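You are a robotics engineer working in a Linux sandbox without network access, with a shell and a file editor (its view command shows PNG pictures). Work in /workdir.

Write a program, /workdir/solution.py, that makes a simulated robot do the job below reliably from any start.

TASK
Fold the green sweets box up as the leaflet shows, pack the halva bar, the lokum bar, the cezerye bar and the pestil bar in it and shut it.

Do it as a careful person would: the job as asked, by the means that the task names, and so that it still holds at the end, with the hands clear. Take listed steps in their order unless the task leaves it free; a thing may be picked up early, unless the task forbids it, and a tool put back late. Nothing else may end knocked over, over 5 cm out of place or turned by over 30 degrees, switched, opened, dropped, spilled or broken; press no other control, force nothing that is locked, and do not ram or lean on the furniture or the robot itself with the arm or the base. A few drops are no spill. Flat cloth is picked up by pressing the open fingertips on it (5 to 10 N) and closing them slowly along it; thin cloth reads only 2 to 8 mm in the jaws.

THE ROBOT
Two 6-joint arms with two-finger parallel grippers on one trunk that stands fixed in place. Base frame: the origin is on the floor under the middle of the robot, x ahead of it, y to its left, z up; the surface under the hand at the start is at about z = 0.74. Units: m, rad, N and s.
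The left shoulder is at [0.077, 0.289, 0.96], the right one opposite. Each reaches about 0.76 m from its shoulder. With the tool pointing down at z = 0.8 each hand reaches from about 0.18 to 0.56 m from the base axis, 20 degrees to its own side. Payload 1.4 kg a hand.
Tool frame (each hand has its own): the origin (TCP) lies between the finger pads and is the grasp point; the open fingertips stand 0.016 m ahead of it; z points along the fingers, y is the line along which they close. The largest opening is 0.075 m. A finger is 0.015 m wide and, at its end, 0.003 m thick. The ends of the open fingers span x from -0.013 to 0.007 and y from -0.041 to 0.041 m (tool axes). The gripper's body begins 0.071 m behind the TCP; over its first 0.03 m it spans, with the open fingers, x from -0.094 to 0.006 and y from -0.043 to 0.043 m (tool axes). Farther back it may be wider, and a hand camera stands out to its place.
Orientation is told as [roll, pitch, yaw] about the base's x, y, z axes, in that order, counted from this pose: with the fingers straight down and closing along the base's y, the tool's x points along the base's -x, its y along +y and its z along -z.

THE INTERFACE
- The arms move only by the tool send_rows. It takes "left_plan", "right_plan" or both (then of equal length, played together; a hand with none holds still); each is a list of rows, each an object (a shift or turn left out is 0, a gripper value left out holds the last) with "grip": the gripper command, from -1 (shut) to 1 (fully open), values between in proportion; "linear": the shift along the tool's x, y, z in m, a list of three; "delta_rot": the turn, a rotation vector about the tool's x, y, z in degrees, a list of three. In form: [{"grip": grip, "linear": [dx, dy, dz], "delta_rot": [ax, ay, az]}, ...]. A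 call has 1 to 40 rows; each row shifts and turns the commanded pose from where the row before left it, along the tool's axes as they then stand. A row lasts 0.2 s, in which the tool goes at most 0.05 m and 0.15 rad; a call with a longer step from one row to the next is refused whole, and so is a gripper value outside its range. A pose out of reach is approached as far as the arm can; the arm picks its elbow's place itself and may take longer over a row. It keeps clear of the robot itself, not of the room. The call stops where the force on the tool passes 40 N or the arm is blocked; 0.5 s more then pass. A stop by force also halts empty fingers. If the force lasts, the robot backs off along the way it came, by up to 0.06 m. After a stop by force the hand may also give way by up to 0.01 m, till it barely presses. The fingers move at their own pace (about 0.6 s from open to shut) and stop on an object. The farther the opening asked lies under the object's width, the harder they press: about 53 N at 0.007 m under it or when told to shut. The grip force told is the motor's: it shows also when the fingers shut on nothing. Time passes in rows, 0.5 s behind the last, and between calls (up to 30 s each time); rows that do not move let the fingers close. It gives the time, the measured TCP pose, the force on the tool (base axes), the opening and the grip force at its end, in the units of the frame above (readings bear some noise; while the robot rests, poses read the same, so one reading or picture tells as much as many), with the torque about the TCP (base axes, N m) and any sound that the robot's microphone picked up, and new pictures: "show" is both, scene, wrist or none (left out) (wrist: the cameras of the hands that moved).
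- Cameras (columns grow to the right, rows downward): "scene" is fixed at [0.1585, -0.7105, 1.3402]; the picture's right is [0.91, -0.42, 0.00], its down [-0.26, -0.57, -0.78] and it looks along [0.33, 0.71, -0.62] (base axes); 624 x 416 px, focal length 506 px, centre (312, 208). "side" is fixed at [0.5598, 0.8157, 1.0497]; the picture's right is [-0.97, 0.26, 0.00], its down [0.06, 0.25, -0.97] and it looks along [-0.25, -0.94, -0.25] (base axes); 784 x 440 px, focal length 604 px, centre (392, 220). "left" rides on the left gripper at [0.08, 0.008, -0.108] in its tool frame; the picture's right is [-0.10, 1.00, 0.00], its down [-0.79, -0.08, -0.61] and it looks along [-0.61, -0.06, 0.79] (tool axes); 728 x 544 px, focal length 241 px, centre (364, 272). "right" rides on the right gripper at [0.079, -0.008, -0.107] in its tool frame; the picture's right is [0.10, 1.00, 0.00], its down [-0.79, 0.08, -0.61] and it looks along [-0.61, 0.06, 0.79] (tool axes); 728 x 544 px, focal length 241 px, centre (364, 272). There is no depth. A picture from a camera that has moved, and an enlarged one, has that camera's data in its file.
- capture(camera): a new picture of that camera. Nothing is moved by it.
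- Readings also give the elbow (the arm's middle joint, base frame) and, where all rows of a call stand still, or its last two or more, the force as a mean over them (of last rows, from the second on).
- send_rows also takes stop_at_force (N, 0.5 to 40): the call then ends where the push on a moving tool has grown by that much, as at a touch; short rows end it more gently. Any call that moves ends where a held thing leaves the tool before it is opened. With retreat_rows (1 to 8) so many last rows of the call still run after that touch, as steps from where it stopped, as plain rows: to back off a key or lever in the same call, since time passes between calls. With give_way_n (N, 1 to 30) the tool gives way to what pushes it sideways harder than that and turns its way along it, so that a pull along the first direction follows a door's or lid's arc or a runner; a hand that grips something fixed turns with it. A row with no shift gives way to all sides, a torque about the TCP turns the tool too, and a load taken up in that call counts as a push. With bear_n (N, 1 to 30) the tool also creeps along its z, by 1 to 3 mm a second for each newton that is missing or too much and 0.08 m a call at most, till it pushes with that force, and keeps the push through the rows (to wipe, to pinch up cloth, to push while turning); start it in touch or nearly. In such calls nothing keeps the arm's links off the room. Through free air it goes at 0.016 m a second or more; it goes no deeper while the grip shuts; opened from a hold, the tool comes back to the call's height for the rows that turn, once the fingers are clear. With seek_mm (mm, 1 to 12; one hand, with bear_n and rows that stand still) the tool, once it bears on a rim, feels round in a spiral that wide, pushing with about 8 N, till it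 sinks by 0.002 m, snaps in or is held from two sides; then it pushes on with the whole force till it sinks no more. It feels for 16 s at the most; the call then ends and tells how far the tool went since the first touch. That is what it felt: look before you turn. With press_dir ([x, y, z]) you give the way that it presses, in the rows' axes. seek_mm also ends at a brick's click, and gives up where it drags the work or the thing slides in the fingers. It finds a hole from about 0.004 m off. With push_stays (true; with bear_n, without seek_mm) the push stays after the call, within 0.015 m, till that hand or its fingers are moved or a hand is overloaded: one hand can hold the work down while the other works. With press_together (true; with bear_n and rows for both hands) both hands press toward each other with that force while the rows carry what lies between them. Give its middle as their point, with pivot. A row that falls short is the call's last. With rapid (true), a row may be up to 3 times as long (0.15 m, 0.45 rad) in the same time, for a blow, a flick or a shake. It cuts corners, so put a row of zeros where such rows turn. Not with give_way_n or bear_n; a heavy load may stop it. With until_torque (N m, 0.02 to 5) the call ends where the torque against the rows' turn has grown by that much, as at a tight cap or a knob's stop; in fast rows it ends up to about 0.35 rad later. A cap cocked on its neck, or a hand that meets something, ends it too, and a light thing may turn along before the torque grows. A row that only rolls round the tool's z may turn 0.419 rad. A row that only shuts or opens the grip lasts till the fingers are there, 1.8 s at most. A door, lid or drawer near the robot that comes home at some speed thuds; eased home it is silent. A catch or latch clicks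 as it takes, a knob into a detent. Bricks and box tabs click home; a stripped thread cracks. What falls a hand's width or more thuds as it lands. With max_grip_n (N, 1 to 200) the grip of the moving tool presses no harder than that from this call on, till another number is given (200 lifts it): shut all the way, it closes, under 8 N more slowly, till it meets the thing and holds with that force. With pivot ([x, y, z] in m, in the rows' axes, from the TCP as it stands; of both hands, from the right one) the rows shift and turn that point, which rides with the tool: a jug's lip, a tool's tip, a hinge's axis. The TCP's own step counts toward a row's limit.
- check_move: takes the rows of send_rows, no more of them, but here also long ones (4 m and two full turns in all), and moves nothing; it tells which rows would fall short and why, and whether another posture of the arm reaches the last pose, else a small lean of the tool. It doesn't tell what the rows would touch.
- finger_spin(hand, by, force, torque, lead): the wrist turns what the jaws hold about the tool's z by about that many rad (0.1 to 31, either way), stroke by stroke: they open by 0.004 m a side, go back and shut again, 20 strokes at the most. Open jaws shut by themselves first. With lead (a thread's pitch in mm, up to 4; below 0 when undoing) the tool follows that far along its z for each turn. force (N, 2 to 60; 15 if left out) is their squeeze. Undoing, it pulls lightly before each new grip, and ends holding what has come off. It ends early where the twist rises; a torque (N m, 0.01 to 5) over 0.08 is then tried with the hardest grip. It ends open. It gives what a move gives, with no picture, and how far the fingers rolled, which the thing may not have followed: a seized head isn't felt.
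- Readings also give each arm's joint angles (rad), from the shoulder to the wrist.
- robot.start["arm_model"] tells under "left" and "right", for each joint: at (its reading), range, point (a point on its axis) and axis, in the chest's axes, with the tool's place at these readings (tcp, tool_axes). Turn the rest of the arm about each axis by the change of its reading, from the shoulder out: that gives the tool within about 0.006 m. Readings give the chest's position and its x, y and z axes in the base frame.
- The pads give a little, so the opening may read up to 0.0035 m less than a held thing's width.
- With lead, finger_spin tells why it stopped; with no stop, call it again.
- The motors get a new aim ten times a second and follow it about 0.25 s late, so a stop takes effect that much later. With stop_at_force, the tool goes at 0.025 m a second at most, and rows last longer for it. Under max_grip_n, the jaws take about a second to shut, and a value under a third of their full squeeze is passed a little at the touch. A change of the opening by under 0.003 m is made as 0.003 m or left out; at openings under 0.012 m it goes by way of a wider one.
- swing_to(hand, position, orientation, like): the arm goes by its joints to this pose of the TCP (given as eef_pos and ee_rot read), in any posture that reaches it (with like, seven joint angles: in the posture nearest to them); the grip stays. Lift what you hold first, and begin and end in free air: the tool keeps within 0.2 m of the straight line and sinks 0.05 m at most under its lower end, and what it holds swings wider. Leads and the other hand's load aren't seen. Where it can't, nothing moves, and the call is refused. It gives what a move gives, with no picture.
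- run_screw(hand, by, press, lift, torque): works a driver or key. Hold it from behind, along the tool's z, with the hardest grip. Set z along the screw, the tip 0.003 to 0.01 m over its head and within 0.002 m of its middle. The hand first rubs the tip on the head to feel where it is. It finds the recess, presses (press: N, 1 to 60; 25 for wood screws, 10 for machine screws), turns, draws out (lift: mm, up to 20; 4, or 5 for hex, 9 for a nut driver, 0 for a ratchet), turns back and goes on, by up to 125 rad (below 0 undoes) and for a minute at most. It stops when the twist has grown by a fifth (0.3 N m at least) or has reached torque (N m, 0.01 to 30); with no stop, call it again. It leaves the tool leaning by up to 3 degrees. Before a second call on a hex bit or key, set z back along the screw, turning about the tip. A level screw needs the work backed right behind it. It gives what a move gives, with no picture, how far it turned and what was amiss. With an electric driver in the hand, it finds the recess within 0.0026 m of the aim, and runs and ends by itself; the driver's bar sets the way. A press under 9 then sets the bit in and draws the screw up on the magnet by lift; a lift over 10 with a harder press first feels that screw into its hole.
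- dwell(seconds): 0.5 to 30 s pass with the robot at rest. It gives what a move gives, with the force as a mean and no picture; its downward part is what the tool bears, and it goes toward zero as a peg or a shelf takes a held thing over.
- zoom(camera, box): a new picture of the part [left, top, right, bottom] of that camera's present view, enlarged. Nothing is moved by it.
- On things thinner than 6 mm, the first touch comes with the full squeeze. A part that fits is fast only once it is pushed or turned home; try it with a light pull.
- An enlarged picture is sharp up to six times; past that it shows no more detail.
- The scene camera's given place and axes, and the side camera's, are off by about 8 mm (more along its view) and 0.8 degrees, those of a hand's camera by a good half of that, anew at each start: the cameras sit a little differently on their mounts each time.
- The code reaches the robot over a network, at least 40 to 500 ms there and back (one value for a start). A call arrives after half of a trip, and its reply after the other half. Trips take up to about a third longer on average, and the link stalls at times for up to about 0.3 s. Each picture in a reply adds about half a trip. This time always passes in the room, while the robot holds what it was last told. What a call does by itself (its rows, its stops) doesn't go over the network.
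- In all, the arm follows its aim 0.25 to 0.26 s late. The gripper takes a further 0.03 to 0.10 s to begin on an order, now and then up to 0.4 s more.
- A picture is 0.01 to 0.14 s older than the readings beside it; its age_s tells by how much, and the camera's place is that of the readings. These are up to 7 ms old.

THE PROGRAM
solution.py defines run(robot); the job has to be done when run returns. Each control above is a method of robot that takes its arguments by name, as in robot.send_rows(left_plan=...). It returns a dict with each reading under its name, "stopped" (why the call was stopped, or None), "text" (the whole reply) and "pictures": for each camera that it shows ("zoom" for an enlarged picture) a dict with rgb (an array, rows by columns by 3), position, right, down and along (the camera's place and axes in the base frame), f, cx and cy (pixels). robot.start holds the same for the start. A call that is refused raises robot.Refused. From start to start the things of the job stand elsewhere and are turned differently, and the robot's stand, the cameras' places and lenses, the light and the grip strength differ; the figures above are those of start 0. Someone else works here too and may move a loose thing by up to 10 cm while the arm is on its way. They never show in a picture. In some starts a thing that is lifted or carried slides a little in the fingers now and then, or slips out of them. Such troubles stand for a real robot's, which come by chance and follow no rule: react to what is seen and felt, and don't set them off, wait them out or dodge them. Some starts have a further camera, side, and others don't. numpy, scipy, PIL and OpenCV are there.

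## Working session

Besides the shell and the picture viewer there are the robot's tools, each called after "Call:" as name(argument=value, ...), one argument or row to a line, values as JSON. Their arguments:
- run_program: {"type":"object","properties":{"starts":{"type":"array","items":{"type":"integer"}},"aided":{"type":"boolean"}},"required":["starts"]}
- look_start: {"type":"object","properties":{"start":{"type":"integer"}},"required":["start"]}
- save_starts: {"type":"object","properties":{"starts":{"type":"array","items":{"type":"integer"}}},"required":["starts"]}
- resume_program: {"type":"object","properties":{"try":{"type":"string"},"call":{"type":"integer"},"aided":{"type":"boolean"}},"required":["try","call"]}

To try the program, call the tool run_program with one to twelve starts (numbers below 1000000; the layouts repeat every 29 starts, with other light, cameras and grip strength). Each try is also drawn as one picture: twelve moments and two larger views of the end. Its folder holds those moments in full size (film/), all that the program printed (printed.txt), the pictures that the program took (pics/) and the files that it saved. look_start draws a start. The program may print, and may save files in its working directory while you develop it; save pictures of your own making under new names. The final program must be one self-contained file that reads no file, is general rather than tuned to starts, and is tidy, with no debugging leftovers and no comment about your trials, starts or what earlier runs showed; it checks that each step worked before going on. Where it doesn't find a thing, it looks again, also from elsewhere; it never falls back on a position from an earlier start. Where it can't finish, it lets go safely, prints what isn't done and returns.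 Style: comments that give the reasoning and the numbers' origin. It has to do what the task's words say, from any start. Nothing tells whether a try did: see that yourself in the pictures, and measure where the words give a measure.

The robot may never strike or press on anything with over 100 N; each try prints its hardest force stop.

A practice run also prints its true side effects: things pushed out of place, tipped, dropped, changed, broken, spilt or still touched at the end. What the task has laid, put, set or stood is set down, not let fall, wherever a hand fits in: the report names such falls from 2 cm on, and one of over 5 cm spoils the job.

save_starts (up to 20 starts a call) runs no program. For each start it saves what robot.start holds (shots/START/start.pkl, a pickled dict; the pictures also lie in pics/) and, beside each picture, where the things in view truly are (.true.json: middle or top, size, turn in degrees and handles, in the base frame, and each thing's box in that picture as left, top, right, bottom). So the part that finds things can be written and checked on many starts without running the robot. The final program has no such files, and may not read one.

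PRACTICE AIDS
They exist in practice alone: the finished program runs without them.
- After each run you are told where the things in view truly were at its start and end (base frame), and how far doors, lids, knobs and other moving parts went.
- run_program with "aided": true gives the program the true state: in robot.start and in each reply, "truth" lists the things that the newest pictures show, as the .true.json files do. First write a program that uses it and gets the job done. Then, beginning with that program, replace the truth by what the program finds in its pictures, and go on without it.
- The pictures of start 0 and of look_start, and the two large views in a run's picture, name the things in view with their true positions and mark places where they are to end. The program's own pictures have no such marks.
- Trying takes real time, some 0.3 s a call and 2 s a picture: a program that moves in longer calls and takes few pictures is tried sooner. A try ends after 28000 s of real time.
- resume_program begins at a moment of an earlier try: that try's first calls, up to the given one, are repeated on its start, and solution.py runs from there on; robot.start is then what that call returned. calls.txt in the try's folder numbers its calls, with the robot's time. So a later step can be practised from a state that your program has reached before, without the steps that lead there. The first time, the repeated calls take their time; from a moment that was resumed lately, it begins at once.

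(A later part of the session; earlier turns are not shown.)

Call:
run_program(
  starts=[1,7,12,17,23,28,3,14],
  aided=true,
)

```text
start 1: the program ran to its end; ended at 2188 s after 1573 calls; force stops 0; side effects: none; picture: runs/086_start1/film.png
truly, at the start (base frame, m): green sweets box middle [0.416, 0.061, 0.741], turned 19.0 degrees; halva bar middle [0.291, 0.396, 0.749], turned 41.0 degrees; green sweets box inside top [0.416, 0.062, 0.743], turned 19.0 degrees; lokum bar middle [0.604, 0.426, 0.749], turned -43.0 degrees; cezerye bar middle [0.277, -0.187, 0.749], turned -6.0 degrees; pestil bar middle [0.441, -0.275, 0.749], turned -46.0 degrees; green sweets box lid flap middle [0.336, 0.3, 0.741], turned to 0.0 degrees (shut 90.0, open 0.0); green sweets box lid middle [0.361, 0.225, 0.741], turned to -0.0 degrees (shut 90.0, open 0.0); green sweets box right lid wing middle [0.463, 0.262, 0.741], turned to 0.0 degrees (shut 90.0, open 0.0); green sweets box left front ear middle [0.332, -0.064, 0.741], turned to -0.0 degrees (shut 90.0, open 0.0); green sweets box left lid wing middle [0.257, 0.193, 0.741], turned to 0.0 degrees (shut 90.0, open 0.0); green sweets box left side middle [0.303, 0.023, 0.741], turned to 0.0 degrees (shut 90.0, open 0.0); green sweets box back wall middle [0.388, 0.145, 0.741], turned to -0.0 degrees (shut 90.0, open 0.0); green sweets box right back ear middle [0.501, 0.183, 0.741], turned to 0.0 degrees (shut 90.0, open 0.0); green sweets box left back ear middle [0.275, 0.107, 0.741], turned to 0.0 degrees (shut 90.0, open 0.0); green sweets box front wall middle [0.445, -0.024, 0.741], turned to -0.0 degrees (shut 90.0, open 0.0)
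truly, at the end (base frame, m): green sweets box middle [0.414, -0.024, 0.741], turned -42.0 degrees; halva bar middle [0.44, -0.033, 0.752], turned 48.0 degrees; green sweets box inside top [0.416, -0.023, 0.743], turned -42.0 degrees; lokum bar middle [0.406, -0.01, 0.752], turned -132.0 degrees; cezerye bar middle [0.461, -0.062, 0.752], turned 47.0 degrees; pestil bar middle [0.371, 0.016, 0.752], turned 48.0 degrees; green sweets box left lid wing middle [0.386, 0.083, 0.835], turned to 87.7 degrees (shut 90.0, open 0.0); green sweets box right front ear middle [0.423, -0.117, 0.764], turned to 89.6 degrees (shut 90.0, open 0.0); green sweets box wall top middle [0.372, -0.072, 0.786], turned to 91.1 degrees (shut 90.0, open 0.0); green sweets box front wall middle [0.37, -0.074, 0.764], turned to 89.3 degrees (shut 90.0, open 0.0); green sweets box inner wall middle [0.375, -0.069, 0.764], turned to 88.0 degrees (shut 90.0, open 0.0); green sweets box left back ear middle [0.404, 0.071, 0.764], turned to 88.4 degrees (shut 90.0, open 0.0); green sweets box left side middle [0.342, 0.04, 0.764], turned to 89.8 degrees (shut 90.0, open 0.0); green sweets box left front ear middle [0.321, -0.027, 0.764], turned to 89.6 degrees (shut 90.0, open 0.0); green sweets box lid flap middle [0.445, 0.01, 0.902], turned to 53.5 degrees (shut 90.0, open 0.0); green sweets box lid middle [0.466, 0.034, 0.837], turned to 53.0 degrees (shut 90.0, open 0.0)
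truly, parts that move: green sweets box lid flap turns from 90 (shut) to 0 (open) degrees: 0 at the start, 0 to 129.6 on the way, 53.5 at the end; green sweets box lid turns from 90 (shut) to 0 (open) degrees: -0 at the start, -0 to 88.5 on the way, 53 at the end; green sweets box right lid wing turns from 90 (shut) to 0 (open) degrees: 0 at the start, 0 to 171.5 on the way, 87.7 at the end; green sweets box left front ear turns from 90 (shut) to 0 (open) degrees: -0 at the start, -32.7 to 152.2 on the way, 89.6 at the end; green sweets box left lid wing turns from 90 (shut) to 0 (open) degrees: 0 at the start, 0 to 160.5 on the way, 87.7 at the end; green sweets box left side turns from 90 (shut) to 0 (open) degrees: 0 at the start, 0 to 145 on the way, 89.8 at the end; green sweets box back wall turns from 90 (shut) to 0 (open) degrees: -0 at the start, -0.4 to 90.6 on the way, 70.6 at the end; green sweets box right back ear turns from 90 (shut) to 0 (open) degrees: 0 at the start, -27.4 to 160.6 on the way, 90 at the end
{'side- edge': 1, 'side-': 3, 'side+ edge': 2, 'side+': 1, 'fear+': 1, 'fear-': 1, 'bear+': 3, 'bear-': 1, 'side+ upright': 1, 'side- upright': 1, 'inner edge': 2, 'front': 2, 'roll': 2, 'flap edge': 1, 'flap': 1, 'wing+ edge': 2, 'wing+': 1, 'wing- edge': 1, 'wing-': 3, 'halva': 1, 'lokum': 1, 'cezerye': 1, 'pestil': 1, 'lift': 1, 'raise': 1, 'shut': 4}

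start 7: the program ran to its end; ended at 1361 s after 802 calls; force stops 5, the hardest at 50 N; side effects: none; picture: runs/086_start7/film.png
truly, at the start (base frame, m): green sweets box middle [0.394, -0.186, 0.741], turned 9.0 degrees; halva bar middle [0.297, 0.228, 0.749], turned 61.0 degrees; green sweets box inside top [0.394, -0.184, 0.743], turned 9.0 degrees; lokum bar middle [0.627, 0.201, 0.749], turned -118.0 degrees; cezerye bar middle [0.319, -0.429, 0.749], turned -13.0 degrees; pestil bar middle [0.487, -0.405, 0.749], turned -77.0 degrees; green sweets box left lid wing middle [0.259, -0.029, 0.741], turned to 0.0 degrees (shut 90.0, open 0.0); green sweets box lid middle [0.367, -0.015, 0.741], turned to -0.0 degrees (shut 90.0, open 0.0); green sweets box lid flap middle [0.354, 0.064, 0.741], turned to 0.0 degrees (shut 90.0, open 0.0); green sweets box left back ear middle [0.263, -0.117, 0.741], turned to 0.0 degrees (shut 90.0, open 0.0); green sweets box back wall middle [0.38, -0.098, 0.741], turned to -0.0 degrees (shut 90.0, open 0.0); green sweets box left front ear middle [0.291, -0.295, 0.741], turned to -0.0 degrees (shut 90.0, open 0.0); green sweets box left side middle [0.276, -0.205, 0.741], turned to 0.0 degrees (shut 90.0, open 0.0); green sweets box front wall middle [0.408, -0.274, 0.741], turned to -0.0 degrees (shut 90.0, open 0.0); green sweets box wall top middle [0.412, -0.299, 0.741], turned to -0.0 degrees (shut 90.0, open 0.0); green sweets box inner wall middle [0.416, -0.324, 0.741], turned to 0.0 degrees (shut 90.0, open 0.0)
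truly, at the end (base frame, m): green sweets box middle [0.388, -0.213, 0.742], turned 0.0 degrees; halva bar middle [0.297, 0.228, 0.749], turned 61.0 degrees; green sweets box inside top [0.388, -0.212, 0.743], turned 0.0 degrees; lokum bar middle [0.627, 0.201, 0.749], turned -118.0 degrees; cezerye bar middle [0.319, -0.429, 0.749], turned -13.0 degrees; pestil bar middle [0.487, -0.405, 0.749], turned -77.0 degrees; green sweets box left front ear middle [0.318, -0.278, 0.766], turned to 87.8 degrees (shut 90.0, open 0.0); green sweets box inner wall middle [0.388, -0.285, 0.791], turned to 55.8 degrees (shut 90.0, open 0.0); green sweets box wall top middle [0.388, -0.306, 0.781], turned to 52.3 degrees (shut 90.0, open 0.0); green sweets box left side middle [0.289, -0.214, 0.764], turned to 85.3 degrees (shut 90.0, open 0.0); green sweets box front wall middle [0.388, -0.294, 0.76], turned to 52.7 degrees (shut 90.0, open 0.0); green sweets box left back ear middle [0.314, -0.15, 0.766], turned to 88.1 degrees (shut 90.0, open 0.0); green sweets box right front ear middle [0.459, -0.277, 0.768], turned to 87.7 degrees (shut 90.0, open 0.0); green sweets box right side middle [0.487, -0.213, 0.764], turned to 81.7 degrees (shut 90.0, open 0.0); green sweets box back wall middle [0.387, -0.124, 0.742], turned to -0.0 degrees (shut 90.0, open 0.0); green sweets box right back ear middle [0.462, -0.15, 0.767], turned to 90.5 degrees (shut 90.0, open 0.0)
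truly, parts that move: green sweets box left lid wing turns from 90 (shut) to 0 (open) degrees: 0 at the start, 0 to 0 on the way, 0 at the end; green sweets box lid turns from 90 (shut) to 0 (open) degrees: -0 at the start, -0 to 0.1 on the way, -0 at the end; green sweets box lid flap turns from 90 (shut) to 0 (open) degrees: 0 at the start, 0 to 0 on the way, 0 at the end; green sweets box left back ear turns from 90 (shut) to 0 (open) degrees: 0 at the start, -22 to 153.5 on the way, 88.1 at the end; green sweets box back wall turns from 90 (shut) to 0 (open) degrees: -0 at the start, -0.4 to 0.3 on the way, -0 at the end; green sweets box left front ear turns from 90 (shut) to 0 (open) degrees: -0 at the start, -21.9 to 155.1 on the way, 87.8 at the end; green sweets box left side turns from 90 (shut) to 0 (open) degrees: 0 at the start, 0 to 138.6 on the way, 85.3 at the end; green sweets box front wall turns from 90 (shut) to 0 (open) degrees: -0 at the start, -0.1 to 91.1 on the way, 52.7 at the end
{'side- edge': 2, 'side-': 2, 'side+ edge': 1, 'side+': 1, 'fear+': 4, 'fear-': 1, 'bear+': 1, 'bear-': 1, 'side+ upright': 1, 'side- upright': 1, 'inner edge': 3, 'front': 1, 'roll': 4}

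start 12: the program ran to its end; ended at 2313 s after 1559 calls; force stops 1, the hardest at 46 N; side effects: none; picture: runs/086_start12/film.png
truly, at the start (base frame, m): green sweets box middle [0.37, 0.008, 0.741], turned 1.0 degrees; halva bar middle [0.567, 0.266, 0.749], turned -8.0 degrees; green sweets box inside top [0.37, 0.01, 0.743], turned 1.0 degrees; lokum bar middle [0.356, 0.365, 0.749], turned 61.0 degrees; cezerye bar middle [0.582, -0.415, 0.749], turned 62.0 degrees; pestil bar middle [0.287, -0.271, 0.749], turned -114.0 degrees; green sweets box left front ear middle [0.252, -0.085, 0.741], turned to -0.0 degrees (shut 90.0, open 0.0); green sweets box back wall middle [0.368, 0.098, 0.741], turned to -0.0 degrees (shut 90.0, open 0.0); green sweets box inner wall middle [0.372, -0.132, 0.741], turned to 0.0 degrees (shut 90.0, open 0.0); green sweets box left back ear middle [0.25, 0.095, 0.741], turned to 0.0 degrees (shut 90.0, open 0.0); green sweets box wall top middle [0.371, -0.107, 0.741], turned to -0.0 degrees (shut 90.0, open 0.0); green sweets box front wall middle [0.371, -0.081, 0.741], turned to -0.0 degrees (shut 90.0, open 0.0); green sweets box lid middle [0.367, 0.182, 0.741], turned to -0.0 degrees (shut 90.0, open 0.0); green sweets box left lid wing middle [0.258, 0.183, 0.741], turned to 0.0 degrees (shut 90.0, open 0.0); green sweets box left side middle [0.251, 0.007, 0.741], turned to 0.0 degrees (shut 90.0, open 0.0); green sweets box lid flap middle [0.366, 0.261, 0.741], turned to 0.0 degrees (shut 90.0, open 0.0)
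truly, at the end (base frame, m): green sweets box middle [0.454, -0.009, 0.741], turned -9.0 degrees; halva bar middle [0.471, -0.015, 0.752], turned -103.0 degrees; green sweets box inside top [0.454, -0.008, 0.743], turned -9.0 degrees; lokum bar middle [0.435, -0.006, 0.752], turned -100.0 degrees; cezerye bar middle [0.514, -0.026, 0.752], turned 81.0 degrees; pestil bar middle [0.39, -0.006, 0.752], turned -101.0 degrees; green sweets box left lid wing middle [0.373, 0.068, 0.836], turned to 88.3 degrees (shut 90.0, open 0.0); green sweets box lid middle [0.467, 0.07, 0.837], turned to 51.3 degrees (shut 90.0, open 0.0); green sweets box left back ear middle [0.394, 0.065, 0.764], turned to 89.1 degrees (shut 90.0, open 0.0); green sweets box lid flap middle [0.462, 0.042, 0.907], turned to 41.2 degrees (shut 90.0, open 0.0); green sweets box wall top middle [0.444, -0.072, 0.786], turned to 92.2 degrees (shut 90.0, open 0.0); green sweets box front wall middle [0.444, -0.075, 0.764], turned to 89.4 degrees (shut 90.0, open 0.0); green sweets box inner wall middle [0.445, -0.068, 0.764], turned to 86.9 degrees (shut 90.0, open 0.0); green sweets box back wall middle [0.467, 0.07, 0.759], turned to 51.7 degrees (shut 90.0, open 0.0); green sweets box left side middle [0.359, 0.006, 0.764], turned to 90.3 degrees (shut 90.0, open 0.0); green sweets box right front ear middle [0.511, -0.083, 0.764], turned to 89.6 degrees (shut 90.0, open 0.0)
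truly, parts that move: green sweets box left front ear turns from 90 (shut) to 0 (open) degrees: -0 at the start, -19 to 155.7 on the way, 89.6 at the end; green sweets box back wall turns from 90 (shut) to 0 (open) degrees: -0 at the start, -0.3 to 90.6 on the way, 51.7 at the end; green sweets box inner wall turns from 90 (shut) to 0 (open) degrees: 0 at the start, 0 to 110.6 on the way, 86.9 at the end; green sweets box left back ear turns from 90 (shut) to 0 (open) degrees: 0 at the start, -19 to 160.9 on the way, 89.1 at the end; green sweets box wall top turns from 90 (shut) to 0 (open) degrees: -0 at the start, -0 to 98.1 on the way, 92.2 at the end; green sweets box front wall turns from 90 (shut) to 0 (open) degrees: -0 at the start, -0.1 to 90.6 on the way, 89.4 at the end; green sweets box lid turns from 90 (shut) to 0 (open) degrees: -0 at the start, -0.1 to 86.5 on the way, 51.3 at the end; green sweets box left lid wing turns from 90 (shut) to 0 (open) degrees: 0 at the start, 0 to 160.3 on the way, 88.3 at the end
{'side+ edge': 1, 'side+': 1, 'side- edge': 1, 'side-': 2, 'fear+': 3, 'fear-': 1, 'bear+': 1, 'bear-': 1, 'side+ upright': 1, 'inner edge': 2, 'front': 2, 'roll': 2, 'flap edge': 2, 'flap': 1, 'wing+ edge': 2, 'wing+': 1, 'wing- edge': 2, 'wing-': 3, 'halva': 1, 'lokum': 1, 'cezerye': 2, 'pestil': 1, 'lift': 1, 'raise': 1, 'shut': 4}

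start 17: the program ran to its end; ended at 1229 s after 808 calls; force stops 2, the hardest at 42 N; side effects: none; picture: runs/086_start17/film.png
truly, at the start (base frame, m): green sweets box middle [0.371, 0.039, 0.741], turned 6.0 degrees; halva bar middle [0.431, 0.532, 0.749], turned -130.0 degrees; green sweets box inside top [0.371, 0.041, 0.743], turned 6.0 degrees; lokum bar middle [0.4, 0.405, 0.749], turned 119.0 degrees; cezerye bar middle [0.315, -0.347, 0.749], turned 55.0 degrees; pestil bar middle [0.201, -0.226, 0.749], turned 33.0 degrees; green sweets box lid middle [0.353, 0.211, 0.741], turned to -0.0 degrees (shut 90.0, open 0.0); green sweets box lid flap middle [0.345, 0.29, 0.741], turned to 0.0 degrees (shut 90.0, open 0.0); green sweets box left lid wing middle [0.245, 0.203, 0.741], turned to 0.0 degrees (shut 90.0, open 0.0); green sweets box back wall middle [0.362, 0.128, 0.741], turned to -0.0 degrees (shut 90.0, open 0.0); green sweets box right lid wing middle [0.461, 0.225, 0.741], turned to 0.0 degrees (shut 90.0, open 0.0); green sweets box left back ear middle [0.244, 0.115, 0.741], turned to 0.0 degrees (shut 90.0, open 0.0); green sweets box right back ear middle [0.48, 0.139, 0.741], turned to 0.0 degrees (shut 90.0, open 0.0); green sweets box left side middle [0.253, 0.027, 0.741], turned to 0.0 degrees (shut 90.0, open 0.0); green sweets box right side middle [0.49, 0.051, 0.741], turned to 0.0 degrees (shut 90.0, open 0.0); green sweets box front wall middle [0.381, -0.05, 0.741], turned to -0.0 degrees (shut 90.0, open 0.0)
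truly, at the end (base frame, m): green sweets box middle [0.335, 0.052, 0.742], turned -12.0 degrees; halva bar middle [0.431, 0.532, 0.749], turned -130.0 degrees; green sweets box inside top [0.335, 0.054, 0.743], turned -12.0 degrees; lokum bar middle [0.4, 0.405, 0.749], turned 119.0 degrees; cezerye bar middle [0.315, -0.347, 0.749], turned 55.0 degrees; pestil bar middle [0.201, -0.226, 0.749], turned 33.0 degrees; green sweets box left lid wing middle [0.264, 0.246, 0.742], turned to 0.1 degrees (shut 90.0, open 0.0); green sweets box lid flap middle [0.386, 0.3, 0.741], turned to 0.0 degrees (shut 90.0, open 0.0); green sweets box lid middle [0.37, 0.222, 0.742], turned to 0.0 degrees (shut 90.0, open 0.0); green sweets box left back ear middle [0.275, 0.129, 0.767], turned to 88.8 degrees (shut 90.0, open 0.0); green sweets box back wall middle [0.353, 0.14, 0.742], turned to -0.0 degrees (shut 90.0, open 0.0); green sweets box right lid wing middle [0.477, 0.203, 0.742], turned to 0.1 degrees (shut 90.0, open 0.0); green sweets box right back ear middle [0.42, 0.1, 0.767], turned to 88.7 degrees (shut 90.0, open 0.0); green sweets box left side middle [0.238, 0.072, 0.764], turned to 82.6 degrees (shut 90.0, open 0.0); green sweets box wall top middle [0.316, -0.039, 0.781], turned to 57.5 degrees (shut 90.0, open 0.0); green sweets box inner wall middle [0.321, -0.017, 0.792], turned to 47.7 degrees (shut 90.0, open 0.0)
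truly, parts that move: green sweets box lid turns from 90 (shut) to 0 (open) degrees: -0 at the start, -0 to 0.2 on the way, 0 at the end; green sweets box lid flap turns from 90 (shut) to 0 (open) degrees: 0 at the start, 0 to 0 on the way, 0 at the end; green sweets box left lid wing turns from 90 (shut) to 0 (open) degrees: 0 at the start, 0 to 0.1 on the way, 0.1 at the end; green sweets box back wall turns from 90 (shut) to 0 (open) degrees: -0 at the start, -0.2 to 0.2 on the way, -0 at the end; green sweets box right lid wing turns from 90 (shut) to 0 (open) degrees: 0 at the start, 0 to 0.1 on the way, 0.1 at the end; green sweets box left back ear turns from 90 (shut) to 0 (open) degrees: 0 at the start, -9.8 to 157.3 on the way, 88.8 at the end; green sweets box right back ear turns from 90 (shut) to 0 (open) degrees: 0 at the start, -15.1 to 154.6 on the way, 88.7 at the end; green sweets box left side turns from 90 (shut) to 0 (open) degrees: 0 at the start, 0 to 136.5 on the way, 82.6 at the end
{'side- edge': 1, 'side+ edge': 1, 'side-': 2, 'side+': 1, 'fear+': 1, 'fear-': 1, 'bear+': 1, 'bear-': 1, 'side+ upright': 1, 'side- upright': 1, 'inner edge': 2, 'front': 2, 'roll': 4}

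start 23: the program ran to its end; ended at 1693 s after 946 calls; force stops 2, the hardest at 43 N; side effects: none; picture: runs/086_start23/film.png
truly, at the start (base frame, m): green sweets box middle [0.358, 0.125, 0.741], turned -167.0 degrees; halva bar middle [0.373, 0.373, 0.749], turned 5.0 degrees; green sweets box inside top [0.359, 0.123, 0.743], turned -167.0 degrees; lokum bar middle [0.224, 0.419, 0.749], turned 78.0 degrees; cezerye bar middle [0.353, -0.224, 0.749], turned 30.0 degrees; pestil bar middle [0.193, -0.212, 0.749], turned 116.0 degrees; green sweets box right lid wing middle [0.293, -0.072, 0.741], turned to 0.0 degrees (shut 90.0, open 0.0); green sweets box right back ear middle [0.263, 0.011, 0.741], turned to 0.0 degrees (shut 90.0, open 0.0); green sweets box inner wall middle [0.325, 0.261, 0.741], turned to 0.0 degrees (shut 90.0, open 0.0); green sweets box wall top middle [0.331, 0.237, 0.741], turned to -0.0 degrees (shut 90.0, open 0.0); green sweets box front wall middle [0.337, 0.211, 0.741], turned to -0.0 degrees (shut 90.0, open 0.0); green sweets box left front ear middle [0.452, 0.242, 0.741], turned to -0.0 degrees (shut 90.0, open 0.0); green sweets box lid middle [0.398, -0.044, 0.741], turned to -0.0 degrees (shut 90.0, open 0.0); green sweets box back wall middle [0.379, 0.038, 0.741], turned to -0.0 degrees (shut 90.0, open 0.0); green sweets box right side middle [0.242, 0.097, 0.741], turned to 0.0 degrees (shut 90.0, open 0.0); green sweets box lid flap middle [0.417, -0.121, 0.741], turned to 0.0 degrees (shut 90.0, open 0.0)
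truly, at the end (base frame, m): green sweets box middle [0.403, 0.112, 0.742], turned 178.0 degrees; halva bar middle [0.373, 0.373, 0.749], turned 5.0 degrees; green sweets box inside top [0.403, 0.111, 0.743], turned 178.0 degrees; lokum bar middle [0.224, 0.419, 0.749], turned 78.0 degrees; cezerye bar middle [0.353, -0.224, 0.749], turned 30.0 degrees; pestil bar middle [0.193, -0.212, 0.749], turned 116.0 degrees; green sweets box right front ear middle [0.335, 0.18, 0.767], turned to 86.7 degrees (shut 90.0, open 0.0); green sweets box wall top middle [0.406, 0.205, 0.781], turned to 54.3 degrees (shut 90.0, open 0.0); green sweets box inner wall middle [0.405, 0.183, 0.792], turned to 52.4 degrees (shut 90.0, open 0.0); green sweets box front wall middle [0.406, 0.193, 0.76], turned to 52.7 degrees (shut 90.0, open 0.0); green sweets box right side middle [0.304, 0.116, 0.764], turned to 84.2 degrees (shut 90.0, open 0.0); green sweets box lid flap middle [0.395, -0.14, 0.742], turned to -0.0 degrees (shut 90.0, open 0.0); green sweets box left front ear middle [0.476, 0.175, 0.767], turned to 86.6 degrees (shut 90.0, open 0.0); green sweets box right lid wing middle [0.288, -0.06, 0.742], turned to 0.1 degrees (shut 90.0, open 0.0); green sweets box right back ear middle [0.327, 0.052, 0.766], turned to 90.3 degrees (shut 90.0, open 0.0); green sweets box lid middle [0.397, -0.061, 0.742], turned to 0.0 degrees (shut 90.0, open 0.0)
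truly, parts that move: green sweets box right lid wing turns from 90 (shut) to 0 (open) degrees: 0 at the start, 0 to 0.1 on the way, 0.1 at the end; green sweets box right back ear turns from 90 (shut) to 0 (open) degrees: 0 at the start, -17.2 to 157.4 on the way, 90.3 at the end; green sweets box inner wall turns from 90 (shut) to 0 (open) degrees: 0 at the start, -0.1 to 91.9 on the way, 52.4 at the end; green sweets box wall top turns from 90 (shut) to 0 (open) degrees: -0 at the start, -0 to 97.9 on the way, 54.3 at the end; green sweets box front wall turns from 90 (shut) to 0 (open) degrees: -0 at the start, -0.1 to 91.1 on the way, 52.7 at the end; green sweets box left front ear turns from 90 (shut) to 0 (open) degrees: -0 at the start, -13.1 to 152.8 on the way, 86.6 at the end; green sweets box lid turns from 90 (shut) to 0 (open) degrees: -0 at the start, -0 to 0.3 on the way, 0 at the end; green sweets box back wall turns from 90 (shut) to 0 (open) degrees: -0 at the start, -0.5 to 0.4 on the way, -0 at the end
{'side- edge': 1, 'side-': 1, 'side+ edge': 4, 'side+': 3, 'fear+': 1, 'fear-': 2, 'bear+': 4, 'bear-': 1, 'side+ upright': 1, 'side- upright': 1, 'inner edge': 2, 'front': 1, 'roll': 4}

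start 28: the program ran to its end; ended at 2623 s after 1554 calls; force stops 0; side effects: none; picture: runs/086_start28/film.png
truly, at the start (base frame, m): green sweets box middle [0.499, 0.122, 0.741], turned 3.0 degrees; halva bar middle [0.384, 0.4, 0.749], turned -131.0 degrees; green sweets box inside top [0.499, 0.124, 0.743], turned 3.0 degrees; lokum bar middle [0.67, 0.287, 0.749], turned 0.0 degrees; cezerye bar middle [0.38, -0.232, 0.749], turned 107.0 degrees; pestil bar middle [0.538, -0.199, 0.749], turned -16.0 degrees; green sweets box left back ear middle [0.376, 0.205, 0.741], turned to 0.0 degrees (shut 90.0, open 0.0); green sweets box left lid wing middle [0.382, 0.293, 0.741], turned to 0.0 degrees (shut 90.0, open 0.0); green sweets box left side middle [0.38, 0.116, 0.741], turned to 0.0 degrees (shut 90.0, open 0.0); green sweets box left front ear middle [0.385, 0.025, 0.741], turned to -0.0 degrees (shut 90.0, open 0.0); green sweets box back wall middle [0.495, 0.211, 0.741], turned to -0.0 degrees (shut 90.0, open 0.0); green sweets box lid middle [0.491, 0.295, 0.741], turned to -0.0 degrees (shut 90.0, open 0.0); green sweets box lid flap middle [0.487, 0.374, 0.741], turned to 0.0 degrees (shut 90.0, open 0.0); green sweets box inner wall middle [0.506, -0.018, 0.741], turned to 0.0 degrees (shut 90.0, open 0.0); green sweets box front wall middle [0.504, 0.033, 0.741], turned to -0.0 degrees (shut 90.0, open 0.0); green sweets box wall top middle [0.505, 0.007, 0.741], turned to -0.0 degrees (shut 90.0, open 0.0)
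truly, at the end (base frame, m): green sweets box middle [0.534, 0.03, 0.741], turned 53.0 degrees; halva bar middle [0.563, 0.087, 0.752], turned 144.0 degrees; green sweets box inside top [0.533, 0.031, 0.743], turned 53.0 degrees; lokum bar middle [0.54, 0.057, 0.752], turned -36.0 degrees; cezerye bar middle [0.505, 0.028, 0.752], turned 144.0 degrees; pestil bar middle [0.499, -0.017, 0.752], turned -36.0 degrees; green sweets box lid flap middle [0.452, 0.091, 0.907], turned to 65.1 degrees (shut 90.0, open 0.0); green sweets box lid middle [0.449, 0.094, 0.837], turned to 30.2 degrees (shut 90.0, open 0.0); green sweets box right lid wing middle [0.516, 0.157, 0.842], turned to 92.3 degrees (shut 90.0, open 0.0); green sweets box left lid wing middle [0.406, 0.01, 0.842], turned to 88.7 degrees (shut 90.0, open 0.0); green sweets box back wall middle [0.469, 0.079, 0.759], turned to 49.7 degrees (shut 90.0, open 0.0); green sweets box right back ear middle [0.526, 0.125, 0.764], turned to 89.2 degrees (shut 90.0, open 0.0); green sweets box left side middle [0.476, -0.048, 0.764], turned to 89.0 degrees (shut 90.0, open 0.0); green sweets box left back ear middle [0.441, 0.01, 0.764], turned to 90.7 degrees (shut 90.0, open 0.0); green sweets box right side middle [0.592, 0.108, 0.764], turned to 89.0 degrees (shut 90.0, open 0.0); green sweets box left front ear middle [0.544, -0.063, 0.765], turned to 89.6 degrees (shut 90.0, open 0.0)
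truly, parts that move: green sweets box left back ear turns from 90 (shut) to 0 (open) degrees: 0 at the start, -15.7 to 162.8 on the way, 90.7 at the end; green sweets box left lid wing turns from 90 (shut) to 0 (open) degrees: 0 at the start, 0 to 160.7 on the way, 88.7 at the end; green sweets box left side turns from 90 (shut) to 0 (open) degrees: 0 at the start, 0 to 139.5 on the way, 89 at the end; green sweets box left front ear turns from 90 (shut) to 0 (open) degrees: -0 at the start, -15.7 to 154.8 on the way, 89.6 at the end; green sweets box back wall turns from 90 (shut) to 0 (open) degrees: -0 at the start, -0.5 to 90.6 on the way, 49.7 at the end; green sweets box lid turns from 90 (shut) to 0 (open) degrees: -0 at the start, -1 to 56.4 on the way, 30.2 at the end; green sweets box lid flap turns from 90 (shut) to 0 (open) degrees: 0 at the start, 0 to 133.7 on the way, 65.1 at the end; green sweets box inner wall turns from 90 (shut) to 0 (open) degrees: 0 at the start, 0 to 122.5 on the way, 92.6 at the end
{'side- edge': 1, 'side-': 2, 'side+ edge': 2, 'side+': 1, 'fear+': 1, 'fear-': 2, 'bear+': 1, 'bear-': 1, 'side+ upright': 1, 'inner edge': 1, 'front': 1, 'roll': 2, 'flap edge': 3, 'flap': 1, 'wing+ edge': 2, 'wing+': 2, 'wing- edge': 2, 'wing-': 2, 'halva': 1, 'lokum': 3, 'cezerye': 1, 'pestil': 1, 'lift': 1, 'raise': 1, 'shut': 4}

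start 3: the program ran to its end; ended at 2288 s after 1400 calls; force stops 0; side effects: none; picture: runs/086_start3/film.png
truly, at the start (base frame, m): green sweets box middle [0.29, 0.01, 0.741], turned 22.0 degrees; halva bar middle [0.226, 0.35, 0.749], turned 7.0 degrees; green sweets box inside top [0.289, 0.011, 0.743], turned 22.0 degrees; lokum bar middle [0.401, 0.345, 0.749], turned 165.0 degrees; cezerye bar middle [0.194, -0.262, 0.749], turned 146.0 degrees; pestil bar middle [0.43, -0.252, 0.749], turned -24.0 degrees; green sweets box wall top middle [0.334, -0.097, 0.741], turned to -0.0 degrees (shut 90.0, open 0.0); green sweets box front wall middle [0.324, -0.073, 0.741], turned to -0.0 degrees (shut 90.0, open 0.0); green sweets box inner wall middle [0.343, -0.12, 0.741], turned to -0.0 degrees (shut 90.0, open 0.0); green sweets box left front ear middle [0.215, -0.12, 0.741], turned to -0.0 degrees (shut 90.0, open 0.0); green sweets box right front ear middle [0.435, -0.03, 0.741], turned to -0.0 degrees (shut 90.0, open 0.0); green sweets box left side middle [0.18, -0.035, 0.741], turned to 0.0 degrees (shut 90.0, open 0.0); green sweets box right side middle [0.4, 0.055, 0.741], turned to 0.0 degrees (shut 90.0, open 0.0); green sweets box right lid wing middle [0.324, 0.214, 0.741], turned to 0.0 degrees (shut 90.0, open 0.0); green sweets box lid middle [0.224, 0.17, 0.741], turned to -0.0 degrees (shut 90.0, open 0.0); green sweets box back wall middle [0.256, 0.093, 0.741], turned to -0.0 degrees (shut 90.0, open 0.0)
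truly, at the end (base frame, m): green sweets box middle [0.396, -0.06, 0.741], turned -11.0 degrees; halva bar middle [0.459, -0.074, 0.752], turned -105.0 degrees; green sweets box inside top [0.396, -0.058, 0.743], turned -11.0 degrees; lokum bar middle [0.42, -0.056, 0.752], turned 79.0 degrees; cezerye bar middle [0.38, -0.054, 0.752], turned -102.0 degrees; pestil bar middle [0.338, -0.046, 0.752], turned 79.0 degrees; green sweets box wall top middle [0.384, -0.122, 0.787], turned to 78.1 degrees (shut 90.0, open 0.0); green sweets box left front ear middle [0.318, -0.109, 0.764], turned to 89.6 degrees (shut 90.0, open 0.0); green sweets box front wall middle [0.383, -0.125, 0.764], turned to 89.5 degrees (shut 90.0, open 0.0); green sweets box inner wall middle [0.385, -0.118, 0.766], turned to 100.8 degrees (shut 90.0, open 0.0); green sweets box left lid wing middle [0.317, 0.016, 0.834], turned to 88.7 degrees (shut 90.0, open 0.0); green sweets box right front ear middle [0.45, -0.135, 0.763], turned to 89.6 degrees (shut 90.0, open 0.0); green sweets box left side middle [0.302, -0.041, 0.764], turned to 90.8 degrees (shut 90.0, open 0.0); green sweets box lid middle [0.411, 0.015, 0.836], turned to 54.9 degrees (shut 90.0, open 0.0); green sweets box lid flap middle [0.407, -0.006, 0.913], turned to -6.6 degrees (shut 90.0, open 0.0); green sweets box left back ear middle [0.339, 0.016, 0.764], turned to 88.6 degrees (shut 90.0, open 0.0)
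truly, parts that move: green sweets box wall top turns from 90 (shut) to 0 (open) degrees: -0 at the start, -0 to 79.8 on the way, 78.1 at the end; green sweets box front wall turns from 90 (shut) to 0 (open) degrees: -0 at the start, -0.1 to 90.7 on the way, 89.5 at the end; green sweets box inner wall turns from 90 (shut) to 0 (open) degrees: -0 at the start, -0 to 125.2 on the way, 100.8 at the end; green sweets box left front ear turns from 90 (shut) to 0 (open) degrees: -0 at the start, -19.5 to 156.2 on the way, 89.6 at the end; green sweets box right front ear turns from 90 (shut) to 0 (open) degrees: -0 at the start, -21.8 to 158.8 on the way, 89.6 at the end; green sweets box left side turns from 90 (shut) to 0 (open) degrees: 0 at the start, 0 to 141.5 on the way, 90.8 at the end; green sweets box right side turns from 90 (shut) to 0 (open) degrees: 0 at the start, 0 to 142.5 on the way, 91.3 at the end; green sweets box right lid wing turns from 90 (shut) to 0 (open) degrees: 0 at the start, 0 to 166.9 on the way, 89.3 at the end
{'side+ edge': 1, 'side+': 1, 'side- edge': 1, 'side-': 2, 'fear+': 1, 'fear-': 1, 'bear+': 1, 'bear-': 1, 'side+ upright': 1, 'inner edge': 3, 'side- upright': 1, 'front': 1, 'roll': 1, 'flap edge': 1, 'flap': 1, 'wing+ edge': 1, 'wing+': 1, 'wing- edge': 1, 'wing-': 2, 'halva': 2, 'lokum': 1, 'cezerye': 2, 'pestil': 1, 'lift': 1, 'raise': 1, 'shut': 4}

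start 14: the program ran to its end; ended at 1123 s after 703 calls; force stops 0; side effects: none; picture: runs/086_start14/film.png
truly, at the start (base frame, m): green sweets box middle [0.413, -0.053, 0.741], turned -14.0 degrees; halva bar middle [0.384, 0.423, 0.749], turned -171.0 degrees; green sweets box inside top [0.414, -0.052, 0.743], turned -14.0 degrees; lokum bar middle [0.324, 0.331, 0.749], turned 84.0 degrees; cezerye bar middle [0.503, -0.273, 0.749], turned 87.0 degrees; pestil bar middle [0.329, -0.303, 0.749], turned 100.0 degrees; green sweets box left front ear middle [0.276, -0.113, 0.741], turned to -0.0 degrees (shut 90.0, open 0.0); green sweets box left side middle [0.298, -0.024, 0.741], turned to 0.0 degrees (shut 90.0, open 0.0); green sweets box front wall middle [0.392, -0.14, 0.741], turned to -0.0 degrees (shut 90.0, open 0.0); green sweets box wall top middle [0.385, -0.165, 0.741], turned to -0.0 degrees (shut 90.0, open 0.0); green sweets box left lid wing middle [0.351, 0.144, 0.741], turned to 0.0 degrees (shut 90.0, open 0.0); green sweets box inner wall middle [0.379, -0.19, 0.741], turned to 0.0 degrees (shut 90.0, open 0.0); green sweets box left back ear middle [0.32, 0.062, 0.741], turned to 0.0 degrees (shut 90.0, open 0.0); green sweets box lid flap middle [0.475, 0.192, 0.741], turned to 0.0 degrees (shut 90.0, open 0.0); green sweets box lid middle [0.456, 0.115, 0.741], turned to -0.0 degrees (shut 90.0, open 0.0); green sweets box back wall middle [0.435, 0.033, 0.741], turned to -0.0 degrees (shut 90.0, open 0.0)
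truly, at the end (base frame, m): green sweets box middle [0.436, -0.046, 0.742], turned 6.0 degrees; halva bar middle [0.384, 0.423, 0.749], turned -171.0 degrees; green sweets box inside top [0.436, -0.044, 0.743], turned 6.0 degrees; lokum bar middle [0.324, 0.331, 0.749], turned 84.0 degrees; cezerye bar middle [0.503, -0.273, 0.749], turned 86.0 degrees; pestil bar middle [0.329, -0.303, 0.749], turned 100.0 degrees; green sweets box lid flap middle [0.412, 0.194, 0.758], turned to 68.3 degrees (shut 90.0, open 0.0); green sweets box left lid wing middle [0.31, 0.118, 0.742], turned to 0.1 degrees (shut 90.0, open 0.0); green sweets box wall top middle [0.442, -0.109, 0.786], turned to 91.2 degrees (shut 90.0, open 0.0); green sweets box front wall middle [0.442, -0.113, 0.764], turned to 89.3 degrees (shut 90.0, open 0.0); green sweets box inner wall middle [0.442, -0.106, 0.764], turned to 87.9 degrees (shut 90.0, open 0.0); green sweets box lid middle [0.419, 0.126, 0.741], turned to 0.0 degrees (shut 90.0, open 0.0); green sweets box left side middle [0.34, -0.056, 0.764], turned to 89.6 degrees (shut 90.0, open 0.0); green sweets box right front ear middle [0.51, -0.102, 0.764], turned to 89.6 degrees (shut 90.0, open 0.0); green sweets box right lid wing middle [0.527, 0.14, 0.742], turned to 0.1 degrees (shut 90.0, open 0.0); green sweets box left back ear middle [0.359, 0.009, 0.764], turned to 92.0 degrees (shut 90.0, open 0.0)
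truly, parts that move: green sweets box left front ear turns from 90 (shut) to 0 (open) degrees: -0 at the start, -10.4 to 156.2 on the way, 89.6 at the end; green sweets box left side turns from 90 (shut) to 0 (open) degrees: 0 at the start, 0 to 135.8 on the way, 89.6 at the end; green sweets box front wall turns from 90 (shut) to 0 (open) degrees: -0 at the start, -0.1 to 90.6 on the way, 89.3 at the end; green sweets box wall top turns from 90 (shut) to 0 (open) degrees: -0 at the start, -0 to 97.4 on the way, 91.2 at the end; green sweets box left lid wing turns from 90 (shut) to 0 (open) degrees: 0 at the start, 0 to 0.1 on the way, 0.1 at the end; green sweets box inner wall turns from 90 (shut) to 0 (open) degrees: 0 at the start, -0.1 to 110.1 on the way, 87.9 at the end; green sweets box left back ear turns from 90 (shut) to 0 (open) degrees: 0 at the start, -10.4 to 163.4 on the way, 92 at the end; green sweets box lid flap turns from 90 (shut) to 0 (open) degrees: 0 at the start, 0 to 123.3 on the way, 68.3 at the end
{'side- edge': 1, 'side-': 2, 'side+ edge': 2, 'side+': 1, 'fear+': 1, 'fear-': 1, 'bear+': 1, 'bear-': 1, 'side+ upright': 1, 'side- upright': 1, 'inner edge': 2, 'front': 1, 'roll': 1, 'flap edge': 2, 'flap': 1, 'wing+ edge': 4}
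```

```bash
cd /workdir && ls dev && wc -l dev/*.py && ls runs | tail -20
```

```text
base.py
cal20.pkl
core.py
dbg.py
e1.py
e10.py
e11.py
e12.py
e13.py
e14.py
e15.py
e16.py
e17.py
e18.py
e19.py
e2.py
e20.py
e21.py
e22.py
e23.py
e24.py
e25.py
e26.py
e27.py
e28.py
e29.py
e3.py
e30.py
e31.py
e32.py
e33.py
e34.py
e35.py
e36.py
e37.py
e38.py
e39.py
e4.py
e40.py
e41.py
e42.py
e43.py
e44.py
e45.py
e46.py
e47.py
e48.py
e49.py
e5.py
e50.py
e51.py
e52.py
e53.py
e54.py
e55.py
e6.py
e7.py
e8.py
e9.py
eye.py
f1.py
f2.py
f3.py
f4.py
f5.py
feas.py
fold.py
full.py
job.py
kin.py
last.sh
lay.pkl
lay.py
lg.sh
lk.py
mk.sh
model.py
mont.py
off.py
oldfit.py
outl.py
plan.py
probe.pkl
probe2.pkl
rect.py
see.py
sl.sh
st.py
t1.py
t10.py
t11.py
t12.py
t2.py
t3.py
t4.py
t5.py
t6.py
t7.py
t8.py
t9.py
tr.py
x.py
    16 dev/base.py
   342 dev/core.py
    27 dev/dbg.py
    16 dev/e1.py
    30 dev/e10.py
    34 dev/e11.py
    51 dev/e12.py
    31 dev/e13.py
    39 dev/e14.py
    14 dev/e15.py
     8 dev/e16.py
    18 dev/e17.py
    28 dev/e18.py
    18 dev/e19.py
    12 dev/e2.py
    31 dev/e20.py
     9 dev/e21.py
     8 dev/e22.py
     4 dev/e23.py
     9 dev/e24.py
     3 dev/e25.py
     5 dev/e26.py
    23 dev/e27.py
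     4 dev/e28.py
    19 dev/e29.py
    22 dev/e3.py
    13 dev/e30.py
    12 dev/e31.py
    33 dev/e32.py
    35 dev/e33.py
     7 dev/e34.py
     6 dev/e35.py
     4 dev/e36.py
    12 dev/e37.py
    12 dev/e38.py
     9 dev/e39.py
    22 dev/e4.py
     3 dev/e40.py
     4 dev/e41.py
     3 dev/e42.py
    10 dev/e43.py
    24 dev/e44.py
    17 dev/e45.py
    24 dev/e46.py
     8 dev/e47.py
    14 dev/e48.py
    21 dev/e49.py
    14 dev/e5.py
    20 dev/e50.py
     6 dev/e51.py
     8 dev/e52.py
    17 dev/e53.py
     5 dev/e54.py
    10 dev/e55.py
    18 dev/e6.py
    26 dev/e7.py
    38 dev/e8.py
    35 dev/e9.py
    41 dev/eye.py
    10 dev/f1.py
    18 dev/f2.py
    13 dev/f3.py
     9 dev/f4.py
     9 dev/f5.py
    39 dev/feas.py
   504 dev/fold.py
     7 dev/full.py
   423 dev/job.py
   115 dev/kin.py
    14 dev/lay.py
    33 dev/lk.py
   203 dev/model.py
    14 dev/mont.py
    53 dev/off.py
    52 dev/oldfit.py
    22 dev/outl.py
   244 dev/plan.py
    24 dev/rect.py
   242 dev/see.py
    23 dev/st.py
    14 dev/t1.py
    18 dev/t10.py
    15 dev/t11.py
    19 dev/t12.py
    16 dev/t2.py
    12 dev/t3.py
    44 dev/t4.py
    11 dev/t5.py
    28 dev/t6.py
    20 dev/t7.py
    19 dev/t8.py
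    24 dev/t9.py
    13 dev/tr.py
    83 dev/x.py
  3759 total
083_start33
083_start54
084_start1
084_start12
084_start17
084_start23
084_start28
084_start7
085_start12
085_start23
085_start28
085_start7
086_start1
086_start12
086_start14
086_start17
086_start23
086_start28
086_start3
086_start7
```

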